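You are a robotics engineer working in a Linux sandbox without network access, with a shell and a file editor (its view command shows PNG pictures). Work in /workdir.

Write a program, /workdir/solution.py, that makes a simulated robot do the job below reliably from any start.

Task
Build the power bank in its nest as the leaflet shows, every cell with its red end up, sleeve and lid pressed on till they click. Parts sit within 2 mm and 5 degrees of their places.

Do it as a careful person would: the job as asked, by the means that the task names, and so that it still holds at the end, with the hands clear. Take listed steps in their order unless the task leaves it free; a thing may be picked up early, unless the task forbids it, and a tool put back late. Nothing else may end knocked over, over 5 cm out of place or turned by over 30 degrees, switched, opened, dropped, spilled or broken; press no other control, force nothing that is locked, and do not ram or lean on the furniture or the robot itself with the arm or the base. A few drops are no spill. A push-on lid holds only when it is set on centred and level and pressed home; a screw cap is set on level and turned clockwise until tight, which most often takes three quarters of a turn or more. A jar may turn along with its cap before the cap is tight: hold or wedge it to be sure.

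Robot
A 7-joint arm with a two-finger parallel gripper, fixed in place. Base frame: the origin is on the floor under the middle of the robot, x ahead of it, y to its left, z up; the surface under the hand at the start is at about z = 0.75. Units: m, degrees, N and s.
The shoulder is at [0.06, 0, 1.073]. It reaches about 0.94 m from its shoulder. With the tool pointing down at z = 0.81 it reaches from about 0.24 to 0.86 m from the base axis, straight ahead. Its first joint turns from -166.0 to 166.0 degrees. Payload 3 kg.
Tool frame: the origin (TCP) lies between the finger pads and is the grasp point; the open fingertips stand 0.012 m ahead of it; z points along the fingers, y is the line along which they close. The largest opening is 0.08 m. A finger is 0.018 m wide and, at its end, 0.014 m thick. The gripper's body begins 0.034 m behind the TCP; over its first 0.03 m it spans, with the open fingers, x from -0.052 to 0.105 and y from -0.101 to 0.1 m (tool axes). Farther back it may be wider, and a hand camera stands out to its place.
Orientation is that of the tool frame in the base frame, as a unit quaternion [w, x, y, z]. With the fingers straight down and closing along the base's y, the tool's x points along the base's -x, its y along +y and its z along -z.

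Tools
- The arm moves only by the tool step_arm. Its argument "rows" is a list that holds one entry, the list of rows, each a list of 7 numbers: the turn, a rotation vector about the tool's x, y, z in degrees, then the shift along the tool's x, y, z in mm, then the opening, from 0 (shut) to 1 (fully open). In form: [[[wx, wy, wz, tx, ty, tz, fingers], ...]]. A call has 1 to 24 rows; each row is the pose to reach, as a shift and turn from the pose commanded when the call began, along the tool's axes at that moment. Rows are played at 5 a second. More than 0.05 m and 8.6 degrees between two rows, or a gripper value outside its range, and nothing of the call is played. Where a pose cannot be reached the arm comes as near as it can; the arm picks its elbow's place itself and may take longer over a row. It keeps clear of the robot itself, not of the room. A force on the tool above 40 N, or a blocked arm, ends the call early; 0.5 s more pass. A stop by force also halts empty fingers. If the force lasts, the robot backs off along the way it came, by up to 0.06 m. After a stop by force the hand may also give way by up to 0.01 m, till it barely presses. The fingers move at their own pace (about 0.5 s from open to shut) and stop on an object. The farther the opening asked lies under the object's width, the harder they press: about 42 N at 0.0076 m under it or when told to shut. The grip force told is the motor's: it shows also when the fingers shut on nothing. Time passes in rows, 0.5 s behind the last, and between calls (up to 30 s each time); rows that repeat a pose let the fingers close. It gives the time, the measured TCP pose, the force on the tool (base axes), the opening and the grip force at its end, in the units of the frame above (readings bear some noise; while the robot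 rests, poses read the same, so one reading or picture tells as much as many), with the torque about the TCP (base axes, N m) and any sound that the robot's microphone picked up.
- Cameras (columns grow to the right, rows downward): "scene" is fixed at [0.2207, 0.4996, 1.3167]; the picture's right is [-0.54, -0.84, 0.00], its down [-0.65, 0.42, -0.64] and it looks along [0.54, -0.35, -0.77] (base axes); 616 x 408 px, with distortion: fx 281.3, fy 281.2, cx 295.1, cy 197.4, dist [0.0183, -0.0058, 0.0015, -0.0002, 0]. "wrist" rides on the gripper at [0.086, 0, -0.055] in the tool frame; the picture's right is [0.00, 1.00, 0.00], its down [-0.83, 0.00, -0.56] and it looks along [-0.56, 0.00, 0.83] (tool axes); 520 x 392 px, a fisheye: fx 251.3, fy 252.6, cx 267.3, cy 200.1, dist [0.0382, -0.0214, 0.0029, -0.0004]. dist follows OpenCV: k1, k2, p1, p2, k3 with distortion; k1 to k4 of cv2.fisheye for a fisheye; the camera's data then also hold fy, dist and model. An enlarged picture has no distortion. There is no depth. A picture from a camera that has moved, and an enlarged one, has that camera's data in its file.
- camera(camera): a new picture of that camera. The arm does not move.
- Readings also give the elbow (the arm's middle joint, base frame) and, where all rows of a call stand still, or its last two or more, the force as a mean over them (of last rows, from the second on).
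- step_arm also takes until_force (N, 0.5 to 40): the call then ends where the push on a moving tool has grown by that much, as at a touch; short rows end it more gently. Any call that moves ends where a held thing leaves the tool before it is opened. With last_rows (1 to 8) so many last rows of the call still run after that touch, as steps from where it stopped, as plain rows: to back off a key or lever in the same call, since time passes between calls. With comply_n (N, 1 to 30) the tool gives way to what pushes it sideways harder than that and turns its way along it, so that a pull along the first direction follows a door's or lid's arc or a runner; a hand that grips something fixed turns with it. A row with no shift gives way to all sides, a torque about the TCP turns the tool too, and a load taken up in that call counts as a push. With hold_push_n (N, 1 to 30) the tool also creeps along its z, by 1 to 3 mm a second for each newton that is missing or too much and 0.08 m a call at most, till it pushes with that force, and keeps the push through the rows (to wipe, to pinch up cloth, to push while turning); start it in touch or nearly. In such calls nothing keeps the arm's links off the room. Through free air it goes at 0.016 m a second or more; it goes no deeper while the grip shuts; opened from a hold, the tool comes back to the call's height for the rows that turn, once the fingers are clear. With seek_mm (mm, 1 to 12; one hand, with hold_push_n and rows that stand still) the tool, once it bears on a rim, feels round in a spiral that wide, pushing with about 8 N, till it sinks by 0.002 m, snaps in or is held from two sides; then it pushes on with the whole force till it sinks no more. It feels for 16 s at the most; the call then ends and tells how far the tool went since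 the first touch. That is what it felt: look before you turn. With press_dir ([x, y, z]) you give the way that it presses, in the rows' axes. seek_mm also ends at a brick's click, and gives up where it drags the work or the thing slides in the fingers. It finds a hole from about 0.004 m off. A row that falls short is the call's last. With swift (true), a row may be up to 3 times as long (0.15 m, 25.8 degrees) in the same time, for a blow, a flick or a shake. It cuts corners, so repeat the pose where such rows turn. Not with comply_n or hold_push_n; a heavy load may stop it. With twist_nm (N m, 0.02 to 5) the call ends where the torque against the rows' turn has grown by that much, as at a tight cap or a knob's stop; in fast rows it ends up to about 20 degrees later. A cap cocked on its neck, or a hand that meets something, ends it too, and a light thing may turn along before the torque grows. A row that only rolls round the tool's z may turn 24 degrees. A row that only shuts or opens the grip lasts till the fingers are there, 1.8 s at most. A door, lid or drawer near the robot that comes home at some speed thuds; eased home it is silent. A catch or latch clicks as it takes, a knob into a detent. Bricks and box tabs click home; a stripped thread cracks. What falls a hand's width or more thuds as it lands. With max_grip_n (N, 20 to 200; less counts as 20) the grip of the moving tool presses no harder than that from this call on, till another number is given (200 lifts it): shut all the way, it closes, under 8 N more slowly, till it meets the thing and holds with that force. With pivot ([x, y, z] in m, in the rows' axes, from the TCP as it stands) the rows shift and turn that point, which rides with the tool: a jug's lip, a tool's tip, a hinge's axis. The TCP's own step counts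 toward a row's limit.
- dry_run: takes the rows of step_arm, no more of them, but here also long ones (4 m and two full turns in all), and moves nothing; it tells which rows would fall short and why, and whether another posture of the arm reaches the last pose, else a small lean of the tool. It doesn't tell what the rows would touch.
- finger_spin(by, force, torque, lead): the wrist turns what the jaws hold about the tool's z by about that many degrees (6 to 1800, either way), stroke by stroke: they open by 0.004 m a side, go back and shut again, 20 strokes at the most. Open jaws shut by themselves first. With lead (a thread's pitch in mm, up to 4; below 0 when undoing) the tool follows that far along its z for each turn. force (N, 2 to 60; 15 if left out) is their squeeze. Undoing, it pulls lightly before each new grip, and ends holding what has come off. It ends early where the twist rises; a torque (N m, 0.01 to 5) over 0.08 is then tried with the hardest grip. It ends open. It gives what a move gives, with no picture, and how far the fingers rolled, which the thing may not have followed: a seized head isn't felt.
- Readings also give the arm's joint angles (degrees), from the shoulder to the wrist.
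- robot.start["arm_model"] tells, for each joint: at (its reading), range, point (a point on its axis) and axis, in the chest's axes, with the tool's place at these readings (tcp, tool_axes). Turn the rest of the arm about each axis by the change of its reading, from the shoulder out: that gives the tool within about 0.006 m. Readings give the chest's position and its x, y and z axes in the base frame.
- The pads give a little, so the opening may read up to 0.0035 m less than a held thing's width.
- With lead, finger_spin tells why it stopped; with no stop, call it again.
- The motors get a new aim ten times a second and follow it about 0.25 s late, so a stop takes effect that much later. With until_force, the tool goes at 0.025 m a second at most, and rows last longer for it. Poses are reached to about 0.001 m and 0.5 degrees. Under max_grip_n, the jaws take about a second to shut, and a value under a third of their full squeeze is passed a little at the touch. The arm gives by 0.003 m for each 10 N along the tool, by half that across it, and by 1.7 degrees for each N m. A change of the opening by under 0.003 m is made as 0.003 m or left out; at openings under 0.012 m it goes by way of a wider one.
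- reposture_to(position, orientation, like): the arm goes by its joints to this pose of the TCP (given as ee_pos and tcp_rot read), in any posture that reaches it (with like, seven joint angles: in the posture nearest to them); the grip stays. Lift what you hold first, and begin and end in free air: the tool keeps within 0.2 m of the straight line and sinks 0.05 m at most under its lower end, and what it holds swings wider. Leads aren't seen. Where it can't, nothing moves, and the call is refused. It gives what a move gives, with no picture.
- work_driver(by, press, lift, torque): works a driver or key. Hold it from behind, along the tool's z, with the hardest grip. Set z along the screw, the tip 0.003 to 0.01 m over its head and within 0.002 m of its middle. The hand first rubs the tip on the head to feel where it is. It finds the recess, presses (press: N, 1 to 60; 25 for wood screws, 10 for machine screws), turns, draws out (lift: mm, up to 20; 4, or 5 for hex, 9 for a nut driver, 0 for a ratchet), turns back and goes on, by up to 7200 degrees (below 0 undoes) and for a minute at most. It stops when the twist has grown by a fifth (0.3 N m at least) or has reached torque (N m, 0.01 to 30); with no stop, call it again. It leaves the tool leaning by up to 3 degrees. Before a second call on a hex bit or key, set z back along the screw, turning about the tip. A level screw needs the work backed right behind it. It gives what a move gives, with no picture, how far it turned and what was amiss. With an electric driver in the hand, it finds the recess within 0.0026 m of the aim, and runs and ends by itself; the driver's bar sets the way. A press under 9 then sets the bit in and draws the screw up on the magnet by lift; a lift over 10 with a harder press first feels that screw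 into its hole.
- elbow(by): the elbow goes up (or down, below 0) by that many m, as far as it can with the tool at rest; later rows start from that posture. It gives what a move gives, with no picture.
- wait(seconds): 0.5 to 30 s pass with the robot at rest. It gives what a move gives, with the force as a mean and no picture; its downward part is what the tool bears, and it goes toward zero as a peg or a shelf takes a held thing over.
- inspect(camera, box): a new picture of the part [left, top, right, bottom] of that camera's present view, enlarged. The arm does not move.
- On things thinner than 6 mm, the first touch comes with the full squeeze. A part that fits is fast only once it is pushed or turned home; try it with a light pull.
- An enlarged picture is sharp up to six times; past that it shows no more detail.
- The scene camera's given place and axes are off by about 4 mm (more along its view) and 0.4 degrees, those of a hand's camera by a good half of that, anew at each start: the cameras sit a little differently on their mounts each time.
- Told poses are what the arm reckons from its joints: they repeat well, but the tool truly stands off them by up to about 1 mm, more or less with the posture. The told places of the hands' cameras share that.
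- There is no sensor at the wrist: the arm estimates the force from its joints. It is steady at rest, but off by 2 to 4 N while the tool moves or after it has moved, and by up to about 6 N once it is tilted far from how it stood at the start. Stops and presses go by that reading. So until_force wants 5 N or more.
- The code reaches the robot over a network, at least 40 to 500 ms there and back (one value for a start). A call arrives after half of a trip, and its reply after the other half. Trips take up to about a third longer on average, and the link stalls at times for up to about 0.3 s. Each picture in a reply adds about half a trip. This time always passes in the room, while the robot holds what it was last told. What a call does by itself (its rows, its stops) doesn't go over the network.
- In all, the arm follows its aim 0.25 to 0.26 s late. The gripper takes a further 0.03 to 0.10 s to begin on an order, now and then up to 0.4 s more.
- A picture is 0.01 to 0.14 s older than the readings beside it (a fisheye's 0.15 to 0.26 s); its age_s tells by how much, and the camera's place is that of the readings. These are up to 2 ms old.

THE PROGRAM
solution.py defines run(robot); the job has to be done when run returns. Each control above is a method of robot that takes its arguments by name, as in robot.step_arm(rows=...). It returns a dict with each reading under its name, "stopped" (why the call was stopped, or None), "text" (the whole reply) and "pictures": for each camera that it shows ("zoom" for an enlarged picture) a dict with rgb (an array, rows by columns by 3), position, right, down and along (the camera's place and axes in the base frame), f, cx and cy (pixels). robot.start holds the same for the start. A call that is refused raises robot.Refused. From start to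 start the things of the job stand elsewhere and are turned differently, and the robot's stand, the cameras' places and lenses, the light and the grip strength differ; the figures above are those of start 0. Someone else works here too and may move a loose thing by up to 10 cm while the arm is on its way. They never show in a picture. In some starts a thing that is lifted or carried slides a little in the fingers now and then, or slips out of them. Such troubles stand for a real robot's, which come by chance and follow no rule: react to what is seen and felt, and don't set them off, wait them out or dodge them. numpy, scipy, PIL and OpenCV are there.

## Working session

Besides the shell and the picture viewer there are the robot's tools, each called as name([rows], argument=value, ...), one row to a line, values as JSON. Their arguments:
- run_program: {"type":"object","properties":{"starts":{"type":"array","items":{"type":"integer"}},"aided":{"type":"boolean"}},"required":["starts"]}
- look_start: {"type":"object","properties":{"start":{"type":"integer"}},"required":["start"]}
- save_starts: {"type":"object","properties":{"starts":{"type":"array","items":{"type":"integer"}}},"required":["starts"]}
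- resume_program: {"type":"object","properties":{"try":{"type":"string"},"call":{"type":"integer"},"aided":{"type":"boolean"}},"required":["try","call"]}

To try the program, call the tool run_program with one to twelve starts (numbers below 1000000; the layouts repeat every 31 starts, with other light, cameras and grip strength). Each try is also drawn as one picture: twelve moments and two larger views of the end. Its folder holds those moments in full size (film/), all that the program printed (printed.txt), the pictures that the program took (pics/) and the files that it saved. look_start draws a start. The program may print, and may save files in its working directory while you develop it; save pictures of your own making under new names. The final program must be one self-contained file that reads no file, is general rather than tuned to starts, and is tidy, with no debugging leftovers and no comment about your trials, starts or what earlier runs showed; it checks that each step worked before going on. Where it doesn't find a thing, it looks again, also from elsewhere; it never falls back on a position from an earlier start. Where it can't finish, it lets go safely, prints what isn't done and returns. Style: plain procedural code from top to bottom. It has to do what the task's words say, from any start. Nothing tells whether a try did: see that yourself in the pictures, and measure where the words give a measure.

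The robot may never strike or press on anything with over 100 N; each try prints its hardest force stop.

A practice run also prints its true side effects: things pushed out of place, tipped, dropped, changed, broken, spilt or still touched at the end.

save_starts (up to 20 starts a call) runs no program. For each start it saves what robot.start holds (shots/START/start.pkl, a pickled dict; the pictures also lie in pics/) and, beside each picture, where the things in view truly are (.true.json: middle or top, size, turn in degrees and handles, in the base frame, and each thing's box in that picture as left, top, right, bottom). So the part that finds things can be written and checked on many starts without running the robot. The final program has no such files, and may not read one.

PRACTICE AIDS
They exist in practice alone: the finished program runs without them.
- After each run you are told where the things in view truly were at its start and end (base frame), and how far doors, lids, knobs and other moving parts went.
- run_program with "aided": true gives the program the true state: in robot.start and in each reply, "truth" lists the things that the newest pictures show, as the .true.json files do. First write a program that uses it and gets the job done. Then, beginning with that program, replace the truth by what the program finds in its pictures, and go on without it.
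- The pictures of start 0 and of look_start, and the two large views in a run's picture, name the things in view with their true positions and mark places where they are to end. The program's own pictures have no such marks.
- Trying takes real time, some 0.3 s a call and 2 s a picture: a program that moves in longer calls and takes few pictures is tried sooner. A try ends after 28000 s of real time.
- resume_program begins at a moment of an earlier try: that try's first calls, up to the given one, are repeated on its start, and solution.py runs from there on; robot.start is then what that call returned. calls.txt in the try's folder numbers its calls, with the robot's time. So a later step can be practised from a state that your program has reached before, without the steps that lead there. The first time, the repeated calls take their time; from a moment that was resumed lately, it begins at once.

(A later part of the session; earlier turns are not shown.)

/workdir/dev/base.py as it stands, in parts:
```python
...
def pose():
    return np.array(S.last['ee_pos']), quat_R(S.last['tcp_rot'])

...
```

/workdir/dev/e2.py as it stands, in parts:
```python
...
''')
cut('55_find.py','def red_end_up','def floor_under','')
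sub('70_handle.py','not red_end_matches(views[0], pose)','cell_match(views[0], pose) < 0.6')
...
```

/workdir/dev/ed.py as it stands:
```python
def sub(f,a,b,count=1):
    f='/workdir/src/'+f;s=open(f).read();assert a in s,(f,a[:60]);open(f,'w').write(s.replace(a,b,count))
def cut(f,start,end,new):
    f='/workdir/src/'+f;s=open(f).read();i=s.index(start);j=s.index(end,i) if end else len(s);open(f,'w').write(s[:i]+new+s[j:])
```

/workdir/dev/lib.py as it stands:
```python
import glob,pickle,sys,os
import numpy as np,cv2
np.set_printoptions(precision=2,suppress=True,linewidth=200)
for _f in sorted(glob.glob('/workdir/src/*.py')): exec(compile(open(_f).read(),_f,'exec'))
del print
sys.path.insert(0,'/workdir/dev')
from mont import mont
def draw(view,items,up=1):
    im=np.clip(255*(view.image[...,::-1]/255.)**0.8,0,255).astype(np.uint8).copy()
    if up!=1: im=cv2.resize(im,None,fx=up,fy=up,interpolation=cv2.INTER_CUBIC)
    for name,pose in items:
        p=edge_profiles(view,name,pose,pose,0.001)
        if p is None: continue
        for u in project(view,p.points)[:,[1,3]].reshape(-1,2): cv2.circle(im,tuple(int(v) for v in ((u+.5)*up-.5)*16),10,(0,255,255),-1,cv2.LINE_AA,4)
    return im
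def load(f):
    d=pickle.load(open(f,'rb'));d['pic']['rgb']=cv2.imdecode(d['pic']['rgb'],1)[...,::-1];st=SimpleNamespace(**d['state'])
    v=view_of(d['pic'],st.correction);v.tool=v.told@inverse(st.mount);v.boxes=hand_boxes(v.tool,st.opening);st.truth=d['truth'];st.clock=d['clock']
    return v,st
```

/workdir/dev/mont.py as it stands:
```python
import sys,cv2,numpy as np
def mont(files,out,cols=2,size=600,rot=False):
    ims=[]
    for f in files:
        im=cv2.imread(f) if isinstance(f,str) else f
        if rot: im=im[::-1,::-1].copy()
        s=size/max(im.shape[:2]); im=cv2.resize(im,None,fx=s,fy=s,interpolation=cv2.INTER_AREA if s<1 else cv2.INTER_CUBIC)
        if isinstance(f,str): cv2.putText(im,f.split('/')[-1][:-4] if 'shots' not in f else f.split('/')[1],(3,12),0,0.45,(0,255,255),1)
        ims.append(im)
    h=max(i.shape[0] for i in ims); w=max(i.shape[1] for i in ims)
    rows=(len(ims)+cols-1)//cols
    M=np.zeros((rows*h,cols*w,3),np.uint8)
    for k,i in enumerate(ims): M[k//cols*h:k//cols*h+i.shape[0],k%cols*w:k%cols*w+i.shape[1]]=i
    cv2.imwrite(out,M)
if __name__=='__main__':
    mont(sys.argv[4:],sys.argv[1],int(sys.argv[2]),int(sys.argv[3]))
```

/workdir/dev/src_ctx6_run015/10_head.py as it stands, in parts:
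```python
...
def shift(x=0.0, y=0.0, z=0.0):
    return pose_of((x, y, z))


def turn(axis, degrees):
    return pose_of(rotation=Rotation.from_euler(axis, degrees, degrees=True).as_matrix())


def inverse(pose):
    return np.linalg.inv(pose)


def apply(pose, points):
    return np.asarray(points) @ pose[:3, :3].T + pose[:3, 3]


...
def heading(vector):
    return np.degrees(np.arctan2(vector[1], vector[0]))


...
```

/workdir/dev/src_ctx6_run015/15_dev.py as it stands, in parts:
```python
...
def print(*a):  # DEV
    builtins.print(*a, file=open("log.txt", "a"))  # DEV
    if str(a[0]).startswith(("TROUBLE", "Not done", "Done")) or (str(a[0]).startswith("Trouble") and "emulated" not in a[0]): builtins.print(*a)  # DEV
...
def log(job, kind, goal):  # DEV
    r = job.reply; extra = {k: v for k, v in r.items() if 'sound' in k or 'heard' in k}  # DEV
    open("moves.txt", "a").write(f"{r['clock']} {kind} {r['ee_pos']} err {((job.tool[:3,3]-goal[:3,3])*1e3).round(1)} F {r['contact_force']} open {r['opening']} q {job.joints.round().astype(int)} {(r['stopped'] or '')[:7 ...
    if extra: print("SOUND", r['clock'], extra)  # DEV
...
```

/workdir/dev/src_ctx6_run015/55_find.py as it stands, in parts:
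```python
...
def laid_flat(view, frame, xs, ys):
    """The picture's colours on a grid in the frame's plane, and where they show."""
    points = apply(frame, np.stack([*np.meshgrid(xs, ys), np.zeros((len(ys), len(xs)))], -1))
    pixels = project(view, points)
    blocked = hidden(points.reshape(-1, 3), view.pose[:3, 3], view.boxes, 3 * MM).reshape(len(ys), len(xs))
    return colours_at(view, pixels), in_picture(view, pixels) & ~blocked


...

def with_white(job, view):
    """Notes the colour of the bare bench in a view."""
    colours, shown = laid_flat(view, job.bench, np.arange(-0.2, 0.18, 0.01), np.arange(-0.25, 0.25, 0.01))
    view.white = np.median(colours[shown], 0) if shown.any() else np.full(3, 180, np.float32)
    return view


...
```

View /workdir/pics/a.png

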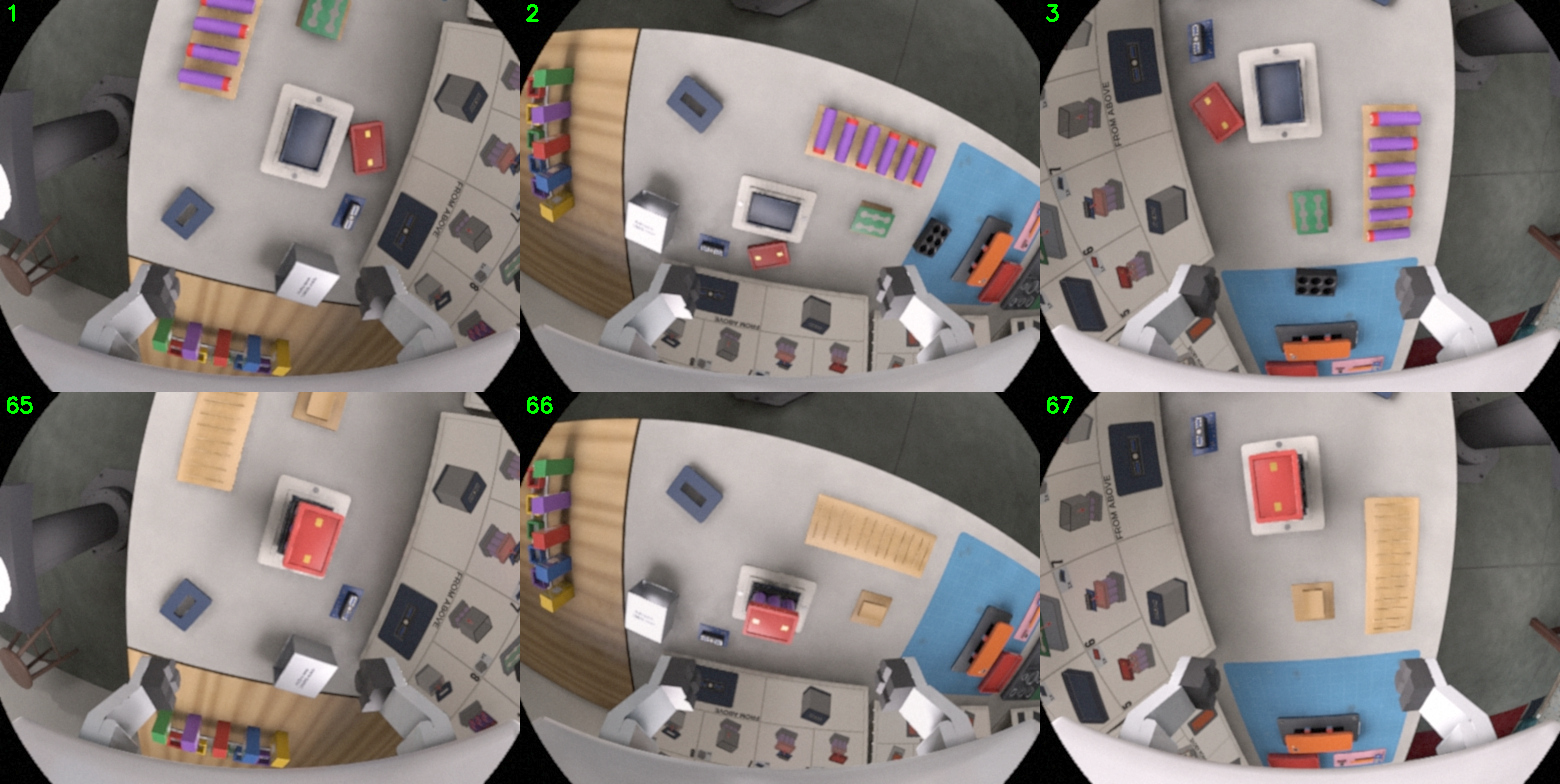

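```bash
cd /workdir/dev; cat > t30.py <<'E'
from lib import *
seen={}
for R in sorted(glob.glob('/workdir/runs/0*')):
    for f in sorted(glob.glob(R+'/v00[1-3].pkl')):
        try: d=pickle.load(open(f,'rb'))
        except Exception: continue
        for t in d.get('truth') or []:
            if 'leaflet' in t['name'] and (R,tuple(t['centre'])) not in seen:
                seen[R,tuple(t['centre'])]=1; b=d['state']['bench']
                print(R[-14:],(apply(inverse(b),t['centre'])*1e3).round(),t['size'],round(t['yaw']-heading(b[:3,0])+90,1),t['tilt'],t['foot_top_z'])
ims=[]
for R in sorted(glob.glob('/workdir/runs/015*')):
    vs=[load(f'{R}/v{n:03d}.pkl') for n in (1,2,3)];last=load(f'{R}/v012.pkl')[1]
    row=[]
    for v,_ in vs:
        v.pose=v.told@last.correction
        c,sh=laid_flat(v,last.bench,np.arange(0.05,0.35,0.002),np.arange(-0.4,0.4,0.002))
        im=(c*sh[...,None])[::-1,:,::-1].astype(np.uint8).copy(); im[:,70]=(0,255,0)
        row.append(im)
    ims.append(np.hstack(row))
cv2.imwrite('/workdir/pics/a.png',np.vstack([np.hstack(ims[i:i+4]) for i in (0,4,8)]))
E
python t30.py
```

```text
uns/007_start0 [291. -28. 133.] [0.42, 0.193, 0.265] 1.0 0 [0.75, 1.015]
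uns/008_start0 [291. -28. 133.] [0.42, 0.193, 0.265] 1.0 0 [0.75, 1.015]
ns/009_start33 [300. -19. 133.] [0.42, 0.193, 0.265] 2.0 0 [0.75, 1.015]
ns/009_start36 [301.  15. 133.] [0.42, 0.193, 0.265] 3.0 0 [0.75, 1.015]
ns/009_start37 [321. -21. 133.] [0.42, 0.193, 0.265] -4.0 0 [0.75, 1.015]
ns/009_start38 [296.  12. 133.] [0.42, 0.193, 0.265] 0.0 0 [0.75, 1.015]
ns/009_start56 [253. -16. 133.] [0.42, 0.193, 0.265] -11.0 0 [0.75, 1.015]
ns/009_start59 [269.  18. 133.] [0.42, 0.193, 0.265] 7.0 0 [0.75, 1.015]
ns/010_start65 [319. -33. 133.] [0.42, 0.193, 0.265] 2.0 0 [0.75, 1.015]
ns/010_start69 [301.  12. 133.] [0.42, 0.193, 0.265] 0.0 0 [0.75, 1.015]
ns/010_start87 [242. -22. 133.] [0.42, 0.193, 0.265] -11.0 0 [0.75, 1.015]
ns/010_start90 [269.  18. 133.] [0.42, 0.193, 0.265] 7.0 0 [0.75, 1.015]
s/011_start100 [298.  15. 133.] [0.42, 0.193, 0.265] 0.0 0 [0.75, 1.015]
s/011_start103 [327.   1. 133.] [0.42, 0.193, 0.265] 2.0 0 [0.75, 1.015]
s/011_start118 [260.  -1. 133.] [0.42, 0.193, 0.265] -8.0 0 [0.75, 1.015]
s/011_start121 [265.  18. 133.] [0.42, 0.193, 0.265] 7.0 0 [0.75, 1.015]
s/011_start123 [315.   7. 133.] [0.42, 0.193, 0.265] -10.0 0 [0.75, 1.015]
ns/011_start94 [301.  35. 133.] [0.42, 0.193, 0.265] -5.0 0 [0.75, 1.015]
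ns/011_start96 [307. -37. 133.] [0.42, 0.193, 0.265] 2.0 0 [0.75, 1.015]
ns/011_start98 [309.  11. 133.] [0.42, 0.193, 0.265] 3.0 0 [0.75, 1.015]
s/012_start100 [298.  15. 133.] [0.42, 0.193, 0.265] 0.0 0 [0.75, 1.015]
s/012_start103 [327.   1. 133.] [0.42, 0.193, 0.265] 2.0 0 [0.75, 1.015]
s/012_start118 [260.  -1. 133.] [0.42, 0.193, 0.265] -8.0 0 [0.75, 1.015]
s/012_start121 [265.  18. 133.] [0.42, 0.193, 0.265] 7.0 0 [0.75, 1.015]
s/012_start123 [315.   7. 133.] [0.42, 0.193, 0.265] -10.0 0 [0.75, 1.015]
ns/012_start94 [301.  35. 133.] [0.42, 0.193, 0.265] -5.0 0 [0.75, 1.015]
ns/012_start96 [307. -37. 133.] [0.42, 0.193, 0.265] 2.0 0 [0.75, 1.015]
ns/012_start98 [309.  11. 133.] [0.42, 0.193, 0.265] 3.0 0 [0.75, 1.015]
s/013_start125 [314.  31. 133.] [0.42, 0.193, 0.265] -5.0 0 [0.75, 1.015]
s/013_start134 [323.   1. 133.] [0.42, 0.193, 0.265] 2.0 0 [0.75, 1.015]
s/014_start129 [309.   8. 133.] [0.42, 0.193, 0.265] 3.0 0 [0.75, 1.015]
s/014_start148 [309.  -9. 133.] [0.42, 0.193, 0.265] -8.0 0 [0.75, 1.015]
```

View /workdir/pics/a.png

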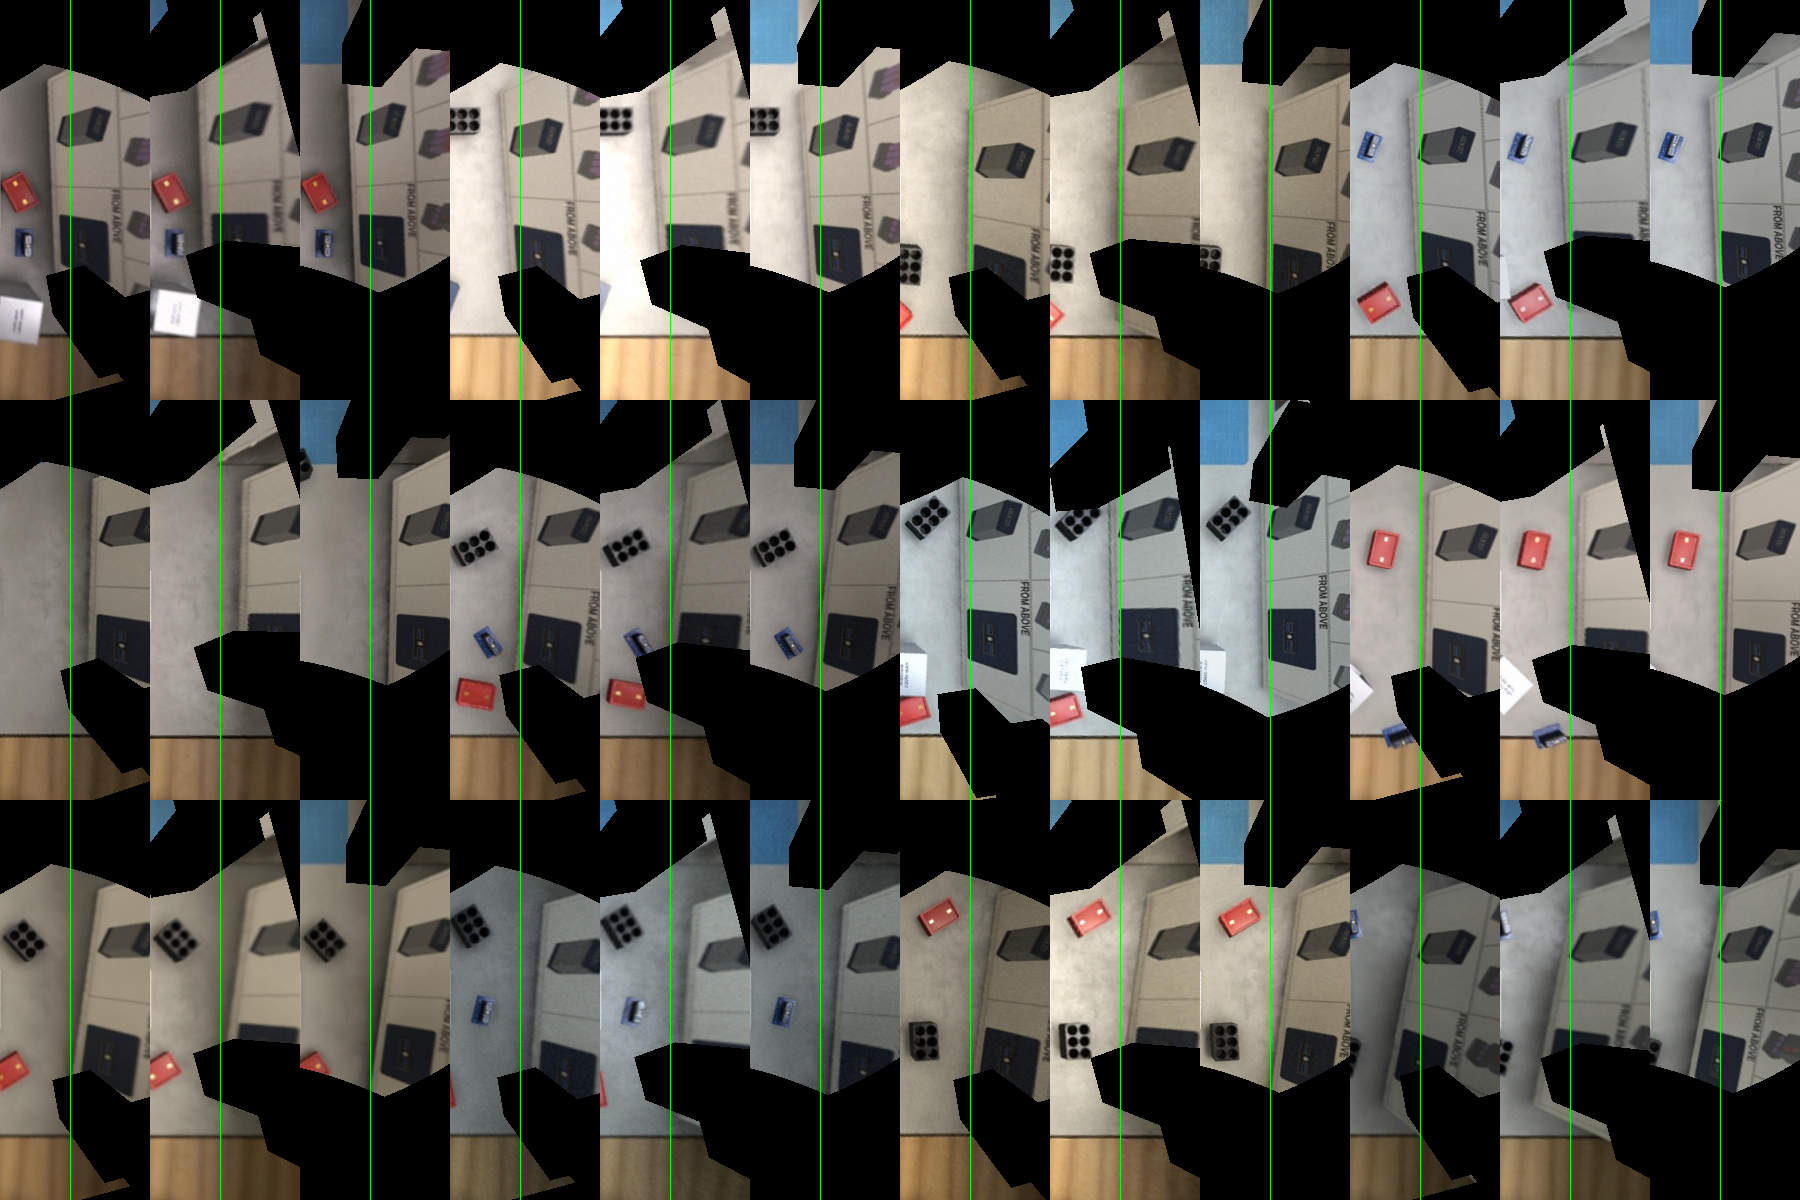

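```bash
cd /workdir/dev; cat ../src/30_fit.py; cat mock.py | head -80; cat > t31.py <<'E'
from lib import *
import time
def leaflet_face(job, away, way, lean=35):
    return job.bench @ shift(away) @ turn("z", way) @ turn("y", lean-90)
def agreement(views, face):
    details, shown = [], []
    for view in views:
        colours, seen = laid_flat(view, face, np.arange(0.02, 0.2, 0.004), np.arange(-0.18, 0.18, 0.004))
        grey = np.log(colours.mean(-1) + 8)
        details.append(cv2.GaussianBlur(grey, (0, 0), 1) - cv2.GaussianBlur(grey, (0, 0), 4))
        shown.append(ndimage.binary_erosion(seen, iterations=3))
    total=0
    for i in range(len(views)):
        for j in range(i):
            both=shown[i]&shown[j];a,b=details[i][both],details[j][both]
            total+=a@b/(np.linalg.norm(a)*np.linalg.norm(b)+1)
    return total
done=set()
for R in sorted(glob.glob('/workdir/runs/01[0-5]*')):
    if not os.path.exists(R+'/v012.pkl'): continue
    vs=[load(f'{R}/v{n:03d}.pkl') for n in (1,2,3)];job=load(f'{R}/v012.pkl')[1]
    views=[v for v,_ in vs if v.image.shape[1]!=v.image.shape[0]]
    t0=time.time()
    sc=sorted([(agreement(views,leaflet_face(job,d,w)),d,w) for d in np.arange(0.11,0.28,0.006) for w in range(-16,17,2)])[::-1]
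    s,d,w=sc[0]
    sec=max(x for x in sc if abs(x[1]-d)>0.025 or abs(x[2]-w)>7)
    fine=max((agreement(views,leaflet_face(job,d+dd,w,l)),dd,l) for dd in np.arange(-.012,.013,.002) for l in (29,31,33,35,37,39))
    tr=[t for _,st in vs for t in st.truth or [] if t['name']=='leaflet'];out=''
    if tr:
        c=apply(inverse(job.bench),tr[0]['centre']);y=tr[0]['yaw']-heading(job.bench[:3,0])+90
        out=f"true {c[0]-0.0965/np.cos(np.radians(y))+c[1]*np.tan(np.radians(y)):.3f} {y:.0f}"
    print(R[-12:],len(views),f"{s:.2f} {d:.3f} {w} second {sec[0]:.2f} fine {fine[0]:.2f} {d+fine[1]:.3f} {fine[2]}",out,f"{time.time()-t0:.1f}s",flush=True)
E
python t31.py
```

```text
# ---------------------------------------------------------------- pictures and edge fitting

def view_of(picture, correction=np.eye(4)):
    """A picture with its camera's pose, as told and as corrected."""
    axes = np.stack([picture["right"], picture["down"], picture["along"]], 1)
    told = pose_of(picture["position"], Rotation.from_matrix(axes).as_matrix())
    return SimpleNamespace(image=np.asarray(picture["rgb"], np.float32), told=told, pose=told @ correction,
                           f=np.array([picture["f"], picture.get("fy", picture["f"])]),
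                           centre=np.array([picture["cx"], picture["cy"]]), dist=picture.get("dist"),
                           fisheye=picture.get("model") == "fisheye", boxes=[])


def project(view, points):
    local = (np.asarray(points) - view.pose[:3, 3]) @ view.pose[:3, :3]
    flat, depth, k = local[..., :2], local[..., 2:], view.dist
    if view.fisheye:
        off = np.linalg.norm(flat, axis=-1, keepdims=True) + 1e-12
        t = np.minimum(np.arctan2(off, depth), 1.6)
        flat = flat / off * t * (1 + k[0] * t**2 + k[1] * t**4 + k[2] * t**6 + k[3] * t**8)
    else:
        flat = np.clip(flat / np.maximum(depth, 1e-4), -2, 2)
        if k is not None:
            r2 = np.sum(flat**2, -1, keepdims=True)
            p = np.array([k[3], k[2]])
            flat = flat * (1 + k[0] * r2 + k[1] * r2**2 + k[4] * r2**3 + 2 * (flat @ p)[..., None]) + r2 * p
    return view.centre + view.f * flat


def in_picture(view, pixels, margin=2):
    size = np.array(view.image.shape[1::-1])
    inside = np.all((pixels > margin) & (pixels < size - 1 - margin), -1)
    if view.fisheye:
        inside &= np.linalg.norm((pixels - view.centre) / view.f, axis=-1) < 1.05
    return inside


def colours_at(view, pixels):
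    flat = pixels.reshape(-1, pixels.shape[-2], 2).astype(np.float32)
    colours = cv2.remap(view.image, flat[..., 0], flat[..., 1], cv2.INTER_LINEAR, borderMode=cv2.BORDER_REPLICATE)
    return colours.reshape(*pixels.shape[:-1], 3)


def edge_profiles(view, name, pose, frame, reach):
    """For each visible piece of edge: how strong the picture's edges are across it, within reach (m),
    and how many pixels it moves across itself for a step of the part along and about the frame's axes."""
    eye = view.pose[:3, 3]
    points = apply(pose, edge_pieces(name, apply(inverse(pose), eye)))
    pixels = project(view, points)
    keep = in_picture(view, pixels, 4).all(1) & (np.linalg.norm(pixels[:, 4] - pixels[:, 0], axis=1) > 1)
    for end in (0, 4):
        keep &= ~hidden(points[:, end], eye, boxes_of(name, pose), -0.4 * MM)
        keep &= ~hidden(points[:, end], eye, view.boxes)
    points, pixels = points[keep], pixels[keep]
    if len(points) < 4:
        return None
    scale = view.f[0] / np.linalg.norm(pose[:3, 3] - eye)
    span = int(np.ceil(reach * scale)) + 4
    tangents = unit(np.gradient(pixels, axis=1))
    normals = np.stack([-tangents[..., 1], tangents[..., 0]], -1)
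    offsets = np.arange(-2 * span, 2 * span + 1) / 2
    strips = colours_at(view, pixels[:, :, None] + normals[:, :, None] * offsets[:, None]).mean(1)
    slopes = ndimage.gaussian_filter1d(np.sqrt(strips + 8), 1.6, axis=1, order=1)
    strength = np.linalg.norm(slopes, axis=-1)
    middle = points[:, 2]
    moves = [np.broadcast_to(axis, middle.shape) for axis in frame[:3, :3].T]
    moves += [np.cross(axis, middle - frame[:3, 3]) for axis in frame[:3, :3].T]
    rates = np.stack([np.sum((project(view, middle + 1e-5 * move) - pixels[:, 2]) * normals[:, 2], -1) / 1e-5
                      for move in moves], 1)
    return SimpleNamespace(strength=strength, span=span, rates=rates, scale=scale, points=points)


def edge_peaks(profile):
    """Sub-pixel offsets of the profiles' samples, and the weights of those that are peaks."""
    s = profile.strength
    before, after = np.roll(s, 1, 1), np.roll(s, -1, 1)
    peak = (s > before) & (s >= after) & (s > 0.03)
    peak[:, [0, -1]] = False
    fine = np.where(peak, 0.5 * (before - after) / np.minimum(before - 2 * s + after, -1e-9), 0)
    return (np.arange(s.shape[1]) + fine) / 2 - profile.span, peak * s / (s + 0.15)


def promising_steps(profiles, spread, reach):
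    """Of many random steps, those that lay most pieces on edges: blurred ones first, then ever sharper ones."""
    random, best, chosen = np.random.default_rng(0), np.zeros((1, 6)), [np.zeros(6)]
    for share in (1, 0.35, 0.12):
        steps = random.choice(best, 2500) + random.uniform(-share, share, (2500, 6)) * spread
        steps, scores = steps.clip(-spread, spread), 0
        for profile in profiles:
            blur = max(1.5, 0.16 * share * reach * profile.scale)
            strength = ndimage.gaussian_filter1d(profile.strength / (profile.strength + 0.25), blur, axis=1)
            index = np.rint(2 * (steps @ profile.rates.T + profile.span)).astype(int)
            scores = scores + strength[np.arange(len(strength)), index.clip(0, strength.shape[1] - 1)].sum(1)
        best = steps[np.argsort(-scores)[:60]]
        chosen += list(best[:4])
    return chosen


def settle_on_edges(profiles, step, spread, widths, expected=np.zeros(6), noise=0.4 * MM):
    """Draws the step onto the nearest edges, against a pull toward the expected step.
    Gives the step and, for each piece, its miss (m), its edge's weight and how well it fits."""
    peaks = [edge_peaks(profile) for profile in profiles]
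    rates = np.concatenate([profile.rates / profile.scale for profile in profiles])
    for width in widths:
        aims, weights = [], []
        for profile, (offsets, weight) in zip(profiles, peaks):
            miss = (offsets - (profile.rates @ step)[:, None]) / profile.scale
            liking = weight / (1 + (miss / max(width, 0.6 / profile.scale))**2)**2
            rows, best = np.arange(len(miss)), liking.argmax(1)
            aims.append(offsets[rows, best] / profile.scale)
            weights.append(np.stack([liking[rows, best], weight[rows, best]]))
        aims, (liking, weight) = np.concatenate(aims), np.concatenate(weights, 1)
        scaled = rates * spread
        normal = scaled.T @ (scaled * liking[:, None]) + noise**2 * np.eye(6)
        step = expected + spread * np.linalg.solve(normal, scaled.T @ ((aims - rates @ expected) * liking))
    return step, aims - rates @ step, weight, liking


def seen_past(view, boxes):
    """The same view with more things in the way."""
    return SimpleNamespace(**{**vars(view), "boxes": view.boxes + boxes})


def profiles_of(views, parts, motion, frame, reach):
    profiles = []
    for part in parts:
        others = [box for other in parts if other is not part for box in boxes_of(other.name, motion @ other.pose)]
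        profiles += [edge_profiles(seen_past(view, others), part.name, motion @ part.pose, frame, reach)
                     for view in views]
    return [profile for profile in profiles if profile]


def fit_parts(views, parts, spread, frame=None, loose=0):
    """Fits the edges of parts, moved as one, to the pictures. spread: how far they may be off, along (mm)
    and about (degrees) the frame's axes; loose: what is allowed on top of that once they are caught.
    Gives the motion and the share of the visible edges that the pictures bear out."""
    to_si = np.array([MM] * 3 + [np.pi / 180] * 3)
    spread, motion = np.array(spread, float) * to_si, np.eye(4)
    if frame is None:
        frame = pose_of(middle_of(parts[-1]))
    reach = np.linalg.norm(spread[:3]) + 0.04 * np.linalg.norm(spread[3:]) + 1.5 * MM
    profiles = profiles_of(views, parts, motion, frame, reach)
    if not profiles:
        return motion, 0.0
    tries = [settle_on_edges(profiles, step, spread, np.array([1.2, 0.8, 0.5, 0.4]) * MM)
             for step in promising_steps(profiles, spread, reach)]
    step = max(tries, key=lambda result: result[3].sum())[0]
    for _ in range(2):
        motion = frame @ step_of(step) @ inverse(frame) @ motion
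        profiles = profiles_of(views, parts, motion, frame, 1.5 * MM)
        if not profiles:
            return motion, 0.0
        step, miss, weight, _ = settle_on_edges(profiles, np.zeros(6), spread + loose * to_si,
                                                np.array([0.6, 0.45, 0.35, 0.35]) * MM,
                                                vector_of(inverse(frame) @ inverse(motion) @ frame), 0.9 * MM)
    near = np.concatenate([np.full(len(p.rates), max(0.45 * MM, 0.8 / p.scale)) for p in profiles])
    support = np.sum(np.minimum(1, weight / 0.4) * (np.abs(miss) < near)) / max(len(miss), 12)
    return frame @ step_of(step) @ inverse(frame) @ motion, float(support)


def fit_part(views, name, pose, spread, frame=None, loose=0):
    """The fitted pose of one part, and its support."""
    motion, support = fit_parts(views, [part_of(name, pose)], spread, frame, loose)
    return motion @ pose, support


def likeliest_fit(views, name, pose, spreads, frame=None):
    """Fits a part with ever wider spreads, and takes a wider fit only where it is clearly better."""
    best, best_support = pose, 0.0
    for spread, gain in zip(spreads, (0, 0.05, 0.12)):
        if best_support + gain < 1:
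            fitted, support = fit_part(views, name, pose, spread, frame)
            if support > best_support + gain:
                best, best_support = fitted, support
    return best, best_support


def along_cell(view, pose, heights):
    """The colours of a cell's side at some heights (mm), four at each, and which of them show."""
    eye = apply(inverse(pose), view.pose[:3, 3])
    angles = np.radians(heading(eye) + np.array([-50, -25, 25, 50]))
    points = apply(pose, [[CELL_RADIUS * np.cos(a), CELL_RADIUS * np.sin(a), z * MM] for z in heights for a in angles])
    pixels = project(view, points)
    return colours_at(view, pixels) + 6, in_picture(view, pixels) & ~hidden(points, view.pose[:3, 3], view.boxes)


def cell_match(view, pose):
    """How far a cell is purple along its body and red at its top end, where these show; from 0 to 1."""
    heights = np.array([4, 15, 25, 35, 45, 59.5, 61.5])
    colours, shown = along_cell(view, pose, heights)
    (red, green, blue), heights = colours.T, np.repeat(heights, 4)
    right = np.where(heights > 55, red > 1.35 * np.maximum(green, blue), blue > 1.2 * green)
    ends = shown & ((heights < 5) | (heights > 55))
    return min((right[shown].sum() + 1) / (shown.sum() + 1), 1.5 * (right[ends].sum() + 0.5) / (ends.sum() + 0.5))


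def red_end_up(views, pose):
    """The pose of a cell, end for end if need be, so that its z points to the red end."""
    redness = 0
    for view in views:
        colours, shown = along_cell(view, pose, [3, 5, 60, 62])
        red, _, blue = np.log(colours / view.white).T
        redness += ((red - blue - 0.15) * shown) @ np.repeat([-1, 1], 8)
    return pose if redness > 0 else end_for_end("cell", pose)


# kinematics-only run of the planner on the saved layouts
import sys,os,time,json
os.environ['OMP_NUM_THREADS']='1';os.environ['OPENBLAS_NUM_THREADS']='1'
import glob,pickle,numpy as np
from kin import layout
G={}
for f in sorted(glob.glob('/workdir/src/*.py')):
    exec(compile(''.join(l if not l.rstrip().endswith('# DEV') else '\n' for l in open(f)),f,'exec'),G)
globals().update({k:v for k,v in G.items() if not k.startswith('__')})
def truth_pose(t):
    n = {'battery cell': 'cell'}.get(t['name'], t['name'].split()[-1])
    P = shift(*t['centre']) @ turn('z', t['yaw'])
    if t['tilt'] > 45: P = P @ turn('x', 90)
    return part_of(n, P @ shift(z=-t['size'][2] / 2))
def setup(s,seed=0):
    st=pickle.load(open(f'/workdir/shots/{s}/start.pkl','rb'));L=layout(s);rng=np.random.default_rng(s+100*seed)
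    job=new_job(SimpleNamespace(start=st));job.log=[];job.hi=0;job.want=0
    job.bench=shift(*L['nest'][:2],.75)@turn('z',L['yaw']);job.nest=job.bench@turn('z',90)
    job.loose=[truth_pose(L[n]) for n in ('spacer','cap','board','sleeve','lid')]+[part_of('plate',job.nest@shift(.165,.025,.011))]
    job.loose+=[part_of('cell',job.bench@shift(x,y,.013)@turn('z',rng.choice([90,-90]))@turn('x',90)@shift(z=-.0325)) for x,y in RACK_SLOTS]
    return job
def m_move(job,goal,*a,via=(),**k):
    for p in via: m_move(job,p)
    way=vector_of(inverse(job.aim)@goal)
    for t in np.linspace(0,1,4 if distance(job.aim,goal)>.02 else 2)[1:]:
        q,ok=solve_joints(job,job.aim@step_of(way*t),job.joints[None],14);job.joints=q[0]
    if not ok[0]: job.log.append('SHORT')
    job.aim=job.tool=goal
    if job.held: job.hi=max(job.hi,apply(job.tool@job.held.pose,points_of(job.held.name))[:,2].min()-.75)
    return False
def m_swing(job,goal,joints): job.aim=job.tool=goal;job.joints=joints;m_move(job,goal)
def m_fingers(job,o): job.fingers=o;job.opening=o if o>0 else job.want
op=G['pick']
def m_pick(job,part,grasp):
    job.want=grasp.width-MM;job.hi=0;job.log.append(f"{part.name[:3]}{'' if grasp.cost<1 else '~%.0f'%grasp.cost}");op(job,part,grasp)
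def m_insert(job,mouth,seat,entry,clear):
    h=release_height(job,seat);m_move(job,raised(tool_for(job,seat),entry+.007));m_move(job,raised(tool_for(job,seat),h));job.log[-1]+=f'>{h*1e3:.0f}^{job.hi*100:.0f}'
def m_press(job,part):
    G['move']=lambda *a,**k:m_move(*a,**k) or 'guard' in k
    touch_top(job,part,part.pose);G['move']=m_move;m_move(job,raised(job.aim,.056));job.clicks=1
def m_find(job,part):
    across = shift(*0.7 * (part.pose - camera_now(job).pose)[:2, 3], 15 * MM)
    if part.name != "cell" and not go_if_able(job, across @ job.aim): job.log.append('1view')
    return True
nop=lambda *a,**k:True
G.update(move=m_move,move_exactly=m_move,swing=m_swing,set_fingers=m_fingers,pick=m_pick,insert=m_insert,look=nop,measure=nop,measure_held=nop,look_at_nest=nop,find_in_nest=m_find,press_home=m_press)
if __name__=='__main__':
  for s in map(int,sys.argv[1:]):
    job=setup(s);t=time.time()
    try:
        for n in STEPS: build_next(job)
        leave(job)
    except Trouble as e: job.log.append(f'FAIL {n}: {e}')
    print(s,f'{time.time()-t:.0f}s',' '.join(job.log),flush=True)
/010_start65 3 2.45 0.236 2 second 2.44 fine 2.45 0.230 39 true 0.220 2 6.8s
/010_start69 3 2.58 0.188 4 second 2.56 fine 2.58 0.190 33 true 0.198 0 7.1s
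/010_start87 3 2.89 0.140 -10 second 2.84 fine 2.90 0.142 35 true 0.151 -11 6.3s
/010_start90 3 2.69 0.188 4 second 2.66 fine 2.70 0.186 37 true 0.167 7 6.2s
011_start100 3 2.82 0.206 -4 second 2.79 fine 2.82 0.202 39 true 0.193 0 7.5s
011_start103 3 2.64 0.206 -4 second 2.63 fine 2.64 0.206 37 true 0.230 2 5.8s
011_start118 3 2.78 0.140 -10 second 2.75 fine 2.79 0.142 33 true 0.151 -11 6.1s
011_start121 3 2.83 0.164 10 second 2.81 fine 2.83 0.172 31 true 0.162 7 6.0s
011_start123 3 2.83 0.206 -10 second 2.80 fine 2.85 0.200 39 true 0.220 -10 7.4s
/011_start94 3 2.77 0.212 -6 second 2.76 fine 2.78 0.214 35 true 0.205 -5 6.3s
/011_start96 3 2.76 0.212 8 second 2.76 fine 2.76 0.208 39 true 0.217 2 8.6s
/011_start98 3 2.79 0.212 0 second 2.76 fine 2.79 0.212 35 true 0.209 3 6.4s
012_start100 3 2.81 0.212 -2 second 2.80 fine 2.81 0.208 37 true 0.198 0 7.3s
012_start103 3 2.66 0.206 -4 second 2.65 fine 2.67 0.206 37 true 0.229 2 8.0s
012_start118 3 2.78 0.140 -10 second 2.74 fine 2.80 0.148 29 true 0.150 -11 8.2s
012_start121 3 2.83 0.170 8 second 2.78 fine 2.83 0.170 35 true 0.167 7 8.0s
012_start123 3 2.83 0.206 -10 second 2.79 fine 2.84 0.206 39 true 0.218 -10 8.0s
/012_start94 3 2.76 0.218 -6 second 2.75 fine 2.76 0.226 29 true 0.210 -5 8.1s
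/012_start96 3 2.76 0.212 6 second 2.76 fine 2.76 0.210 37 true 0.220 2 8.3s
/012_start98 3 2.80 0.218 -2 second 2.77 fine 2.81 0.216 39 true 0.212 3 8.0s
014_start129 3 2.82 0.218 2 second 2.79 fine 2.82 0.210 39 true 0.212 3 8.1s
014_start148 3 2.76 0.230 -14 second 2.73 fine 2.77 0.224 39 true 0.210 -8 7.7s
015_start200 3 2.86 0.140 4 second 2.82 fine 2.86 0.138 37  7.7s
015_start201 3 2.80 0.158 6 second 2.76 fine 2.80 0.158 35  7.2s
015_start202 3 2.75 0.164 -2 second 2.74 fine 2.75 0.164 37  7.5s
015_start203 3 2.84 0.152 2 second 2.81 fine 2.85 0.158 31  7.9s
015_start204 3 2.71 0.212 0 second 2.69 fine 2.71 0.210 35  7.7s
015_start205 3 2.67 0.218 -16 second 2.66 fine 2.68 0.220 31  8.1s
015_start206 3 2.68 0.134 0 second 2.61 fine 2.72 0.140 31  7.5s
015_start207 3 2.73 0.212 -6 second 2.71 fine 2.73 0.206 39  7.4s
015_start208 3 2.76 0.194 -8 second 2.73 fine 2.77 0.192 35  7.2s
015_start209 3 2.72 0.206 -4 second 2.70 fine 2.74 0.204 39  6.9s
015_start210 3 2.57 0.224 -12 second 2.54 fine 2.57 0.222 39  6.6s
015_start211 3 2.85 0.146 -10 second 2.82 fine 2.86 0.142 37  6.0s
```

```bash
cd /workdir/dev; cat > t31.py <<'E'
from lib import *
import time
def lines(job,views,way):
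    aways=np.arange(0.1,0.29,0.002)
    slopes=[]
    for view in views:
        colours, shown = laid_flat(view, job.bench @ turn("z", way), aways, np.arange(-0.18, 0.18, 0.004))
        grey=ndimage.gaussian_filter1d(np.log(colours.mean(-1)+8),1,axis=1,order=1)
        slopes.append(np.where(ndimage.binary_erosion(shown,iterations=2,border_value=1),grey,np.nan))
    return aways,np.nanmedian(np.concatenate(slopes),0)
ims=[]
for R in sorted(glob.glob('/workdir/runs/01[0245]*')):
    if not os.path.exists(R+'/v012.pkl'): continue
    vs=[load(f'{R}/v{n:03d}.pkl') for n in (1,2,3)];job=load(f'{R}/v012.pkl')[1]
    views=[v for v,_ in vs if v.image.shape[1]!=v.image.shape[0]]
    M=np.array([lines(job,views,w)[1] for w in range(-16,17)]);aw=lines(job,views,0)[0]
    i,j=np.unravel_index(np.abs(M).argmax(),M.shape)
    tr=[t for _,st in vs for t in st.truth or [] if t['name']=='leaflet'];out=''
    im=cv2.resize(np.clip(128+M*3000,0,255).astype(np.uint8),None,fx=4,fy=4,interpolation=0);im=cv2.cvtColor(im,cv2.COLOR_GRAY2BGR)
    if tr:
        c=apply(inverse(job.bench),tr[0]['centre']);y=tr[0]['yaw']-heading(job.bench[:3,0])+90
        d=(c@turn('z',y)[:3,0])-.0965
        out=f"true {d:.3f} {y:.0f}";cv2.circle(im,(int((d-.1)/.002*4+2),int((y+16)*4+2)),3,(0,0,255),-1)
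    cv2.putText(im,R[-3:],(2,14),0,.5,(0,255,0),1);ims.append(im)
    print(R[-12:],f"{M[i,j]:.3f} {aw[j]:.3f} {i-16}",out,[ (apply(inverse(job.bench),v.pose[:3,3])*100).round().tolist() for v in views] if len(ims)<2 else '')
ims+= [ims[0]*0]*(-len(ims)%4)
cv2.imwrite('/workdir/pics/a.png',np.vstack([np.hstack(ims[i:i+4]) for i in range(0,len(ims),4)]))
E
python t31.py 2>&1 | grep -v Warn
```

```text
/010_start65 -0.037 0.212 2 true 0.220 2 [[-6.0, 4.0, 33.0], [-18.0, -2.0, 36.0], [-3.0, 0.0, 33.0]]
/010_start69 0.059 0.200 1 true 0.198 0 
/010_start87 0.164 0.150 -11 true 0.148 -11 
/010_start90 0.109 0.168 8 true 0.165 7 
012_start100 0.246 0.202 0 true 0.198 0 
012_start103 0.034 0.240 2 true 0.229 2 
012_start118 0.046 0.150 -10 true 0.147 -11 
012_start121 0.141 0.170 8 true 0.165 7 
012_start123 0.083 0.220 -10 true 0.215 -10 
/012_start94 0.120 0.214 -5 true 0.210 -5 
/012_start96 0.158 0.226 2 true 0.220 2 
/012_start98 0.190 0.216 3 true 0.212 3 
014_start129 0.091 0.216 4 true 0.212 3 
014_start148 -0.080 0.208 -8 true 0.208 -8 
015_start200 0.189 0.152 2  
015_start201 -0.041 0.156 4  
015_start202 0.058 0.184 -1  
015_start203 -0.033 0.172 3  
015_start204 0.107 0.228 -1  
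015_start205 0.078 0.196 -6  
015_start206 -0.041 0.164 1  
015_start207 0.057 0.204 -1  
015_start208 0.162 0.212 -8  
015_start209 0.110 0.220 -4  
015_start210 -0.055 0.206 -7  
015_start211 0.113 0.152 -11  
```

View /workdir/pics/a.png

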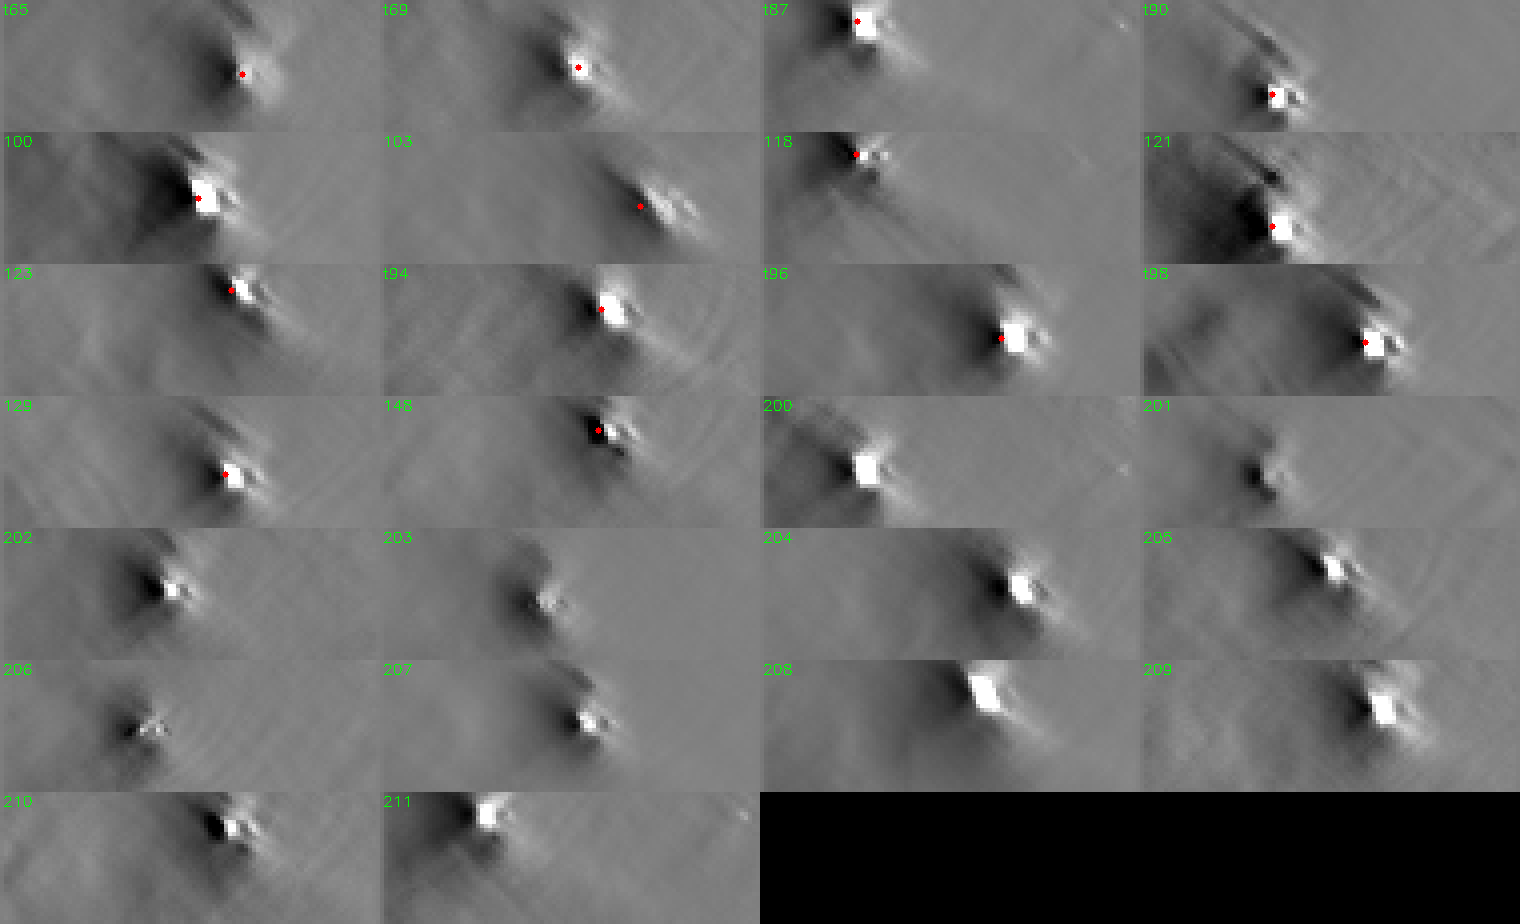

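```bash
cd /workdir/dev; python - <<'E'
from ed import *
sub('55_find.py','''def with_white(job, view):''','''def find_leaflet(job, views):
    """Finds the leaflet's foot, by the dark line under it that runs along the back of the bench."""
    aways, clearest = np.arange(0.1, 0.29, 0.002), 0
    for way in range(-20, 21):
        frame, dips = job.bench @ turn("z", way), []
        for view in views:
            colours, shown = laid_flat(view, frame, aways, np.arange(-0.18, 0.18, 0.004))
            dip = ndimage.gaussian_filter1d(np.log(colours.mean(-1) + 8), 1.5, axis=1, order=2)
            dips.append(np.ma.array(dip, mask=ndimage.binary_dilation(~shown, iterations=3)))
        line = np.ma.median(np.ma.concatenate(dips), 0).filled(0)
        if line.max() > clearest:
            clearest, job.leaflet = line.max(), frame @ shift(aways[line.argmax()])
    print("leaflet", round(clearest, 3), (inverse(job.bench) @ job.leaflet)[:2, 3], round(heading((inverse(job.bench) @ job.leaflet)[:3, 0])))  # DEV


def with_white(job, view):''')
E
cat > t31.py <<'E'
from lib import *
import time
for R in sorted(glob.glob('/workdir/runs/01[0245]*')):
    if not os.path.exists(R+'/v012.pkl'): continue
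    vs=[load(f'{R}/v{n:03d}.pkl') for n in (1,2,3)];job=load(f'{R}/v004.pkl')[1]
    views=[v for v,_ in vs if v.image.shape[1]!=v.image.shape[0]]
    tr=[t for _,st in vs for t in st.truth or [] if t['name']=='leaflet'];out=''
    if tr:
        c=apply(inverse(job.bench),tr[0]['centre']);y=tr[0]['yaw']-heading(job.bench[:3,0])+90
        d=(c@turn('z',y)[:3,0])-.0965
        out=f"true {d*np.cos(np.radians(y)):.3f} {y:.0f}"
    t=time.time();print(R[-12:],out,end=' ');find_leaflet(job,views)
print(time.time()-t)
R='/workdir/runs/015_start200';job=load(f'{R}/v012.pkl')[1]
for n in (1,65,72,79,86):
    vs=[load(f'{R}/v{n+k:03d}.pkl')[0] for k in range(3)]
    for v in vs: v.pose=v.told@job.correction
    find_leaflet(job,vs)
E
python t31.py
```

```text
/010_start65 true 0.222 2 leaflet 0.018 [0.22  0.008] 2
/010_start69 true 0.196 -0 leaflet 0.019 [ 0.194 -0.   ] 0
/010_start87 true 0.145 -11 leaflet 0.056 [ 0.143 -0.028] -11
/010_start90 true 0.164 7 leaflet 0.047 [0.165 0.02 ] 7
012_start100 true 0.198 0 leaflet 0.078 [0.198 0.   ] 0
012_start103 true 0.228 2 leaflet 0.017 [ 0.232 -0.   ] 0
012_start118 true 0.145 -11 leaflet 0.025 [ 0.147 -0.029] -11
012_start121 true 0.163 7 leaflet 0.049 [0.163 0.02 ] 7
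012_start123 true 0.212 -10 leaflet 0.036 [ 0.213 -0.038] -10
/012_start94 true 0.208 -5 leaflet 0.041 [ 0.209 -0.018] -5
/012_start96 true 0.219 2 leaflet 0.053 [0.222 0.008] 2
/012_start98 true 0.212 3 leaflet 0.064 [0.214 0.011] 3
014_start129 true 0.211 3 leaflet 0.036 [0.211 0.015] 4
014_start148 true 0.206 -8 leaflet 0.035 [ 0.21  -0.026] -7
015_start200  leaflet 0.052 [0.15  0.008] 3
015_start201  leaflet 0.017 [0.164 0.009] 3
015_start202  leaflet 0.025 [ 0.178 -0.003] -1
015_start203  leaflet 0.016 [0.18  0.009] 3
015_start204  leaflet 0.035 [ 0.226 -0.004] -1
015_start205  leaflet 0.03 [ 0.191 -0.023] -7
015_start206  leaflet 0.019 [0.164 0.003] 1
015_start207  leaflet 0.024 [ 0.2   -0.003] -1
015_start208  leaflet 0.055 [ 0.204 -0.029] -8
015_start209  leaflet 0.039 [ 0.215 -0.015] -4
015_start210  leaflet 0.029 [ 0.21  -0.026] -7
015_start211  leaflet 0.04 [ 0.143 -0.028] -11
1.1922686100006104
leaflet 0.068 [0.15  0.005] 2
leaflet 0.066 [0.152 0.005] 2
leaflet 0.053 [0.154 0.008] 3
leaflet 0.063 [0.156 0.008] 3
leaflet 0.068 [0.158 0.008] 3
```

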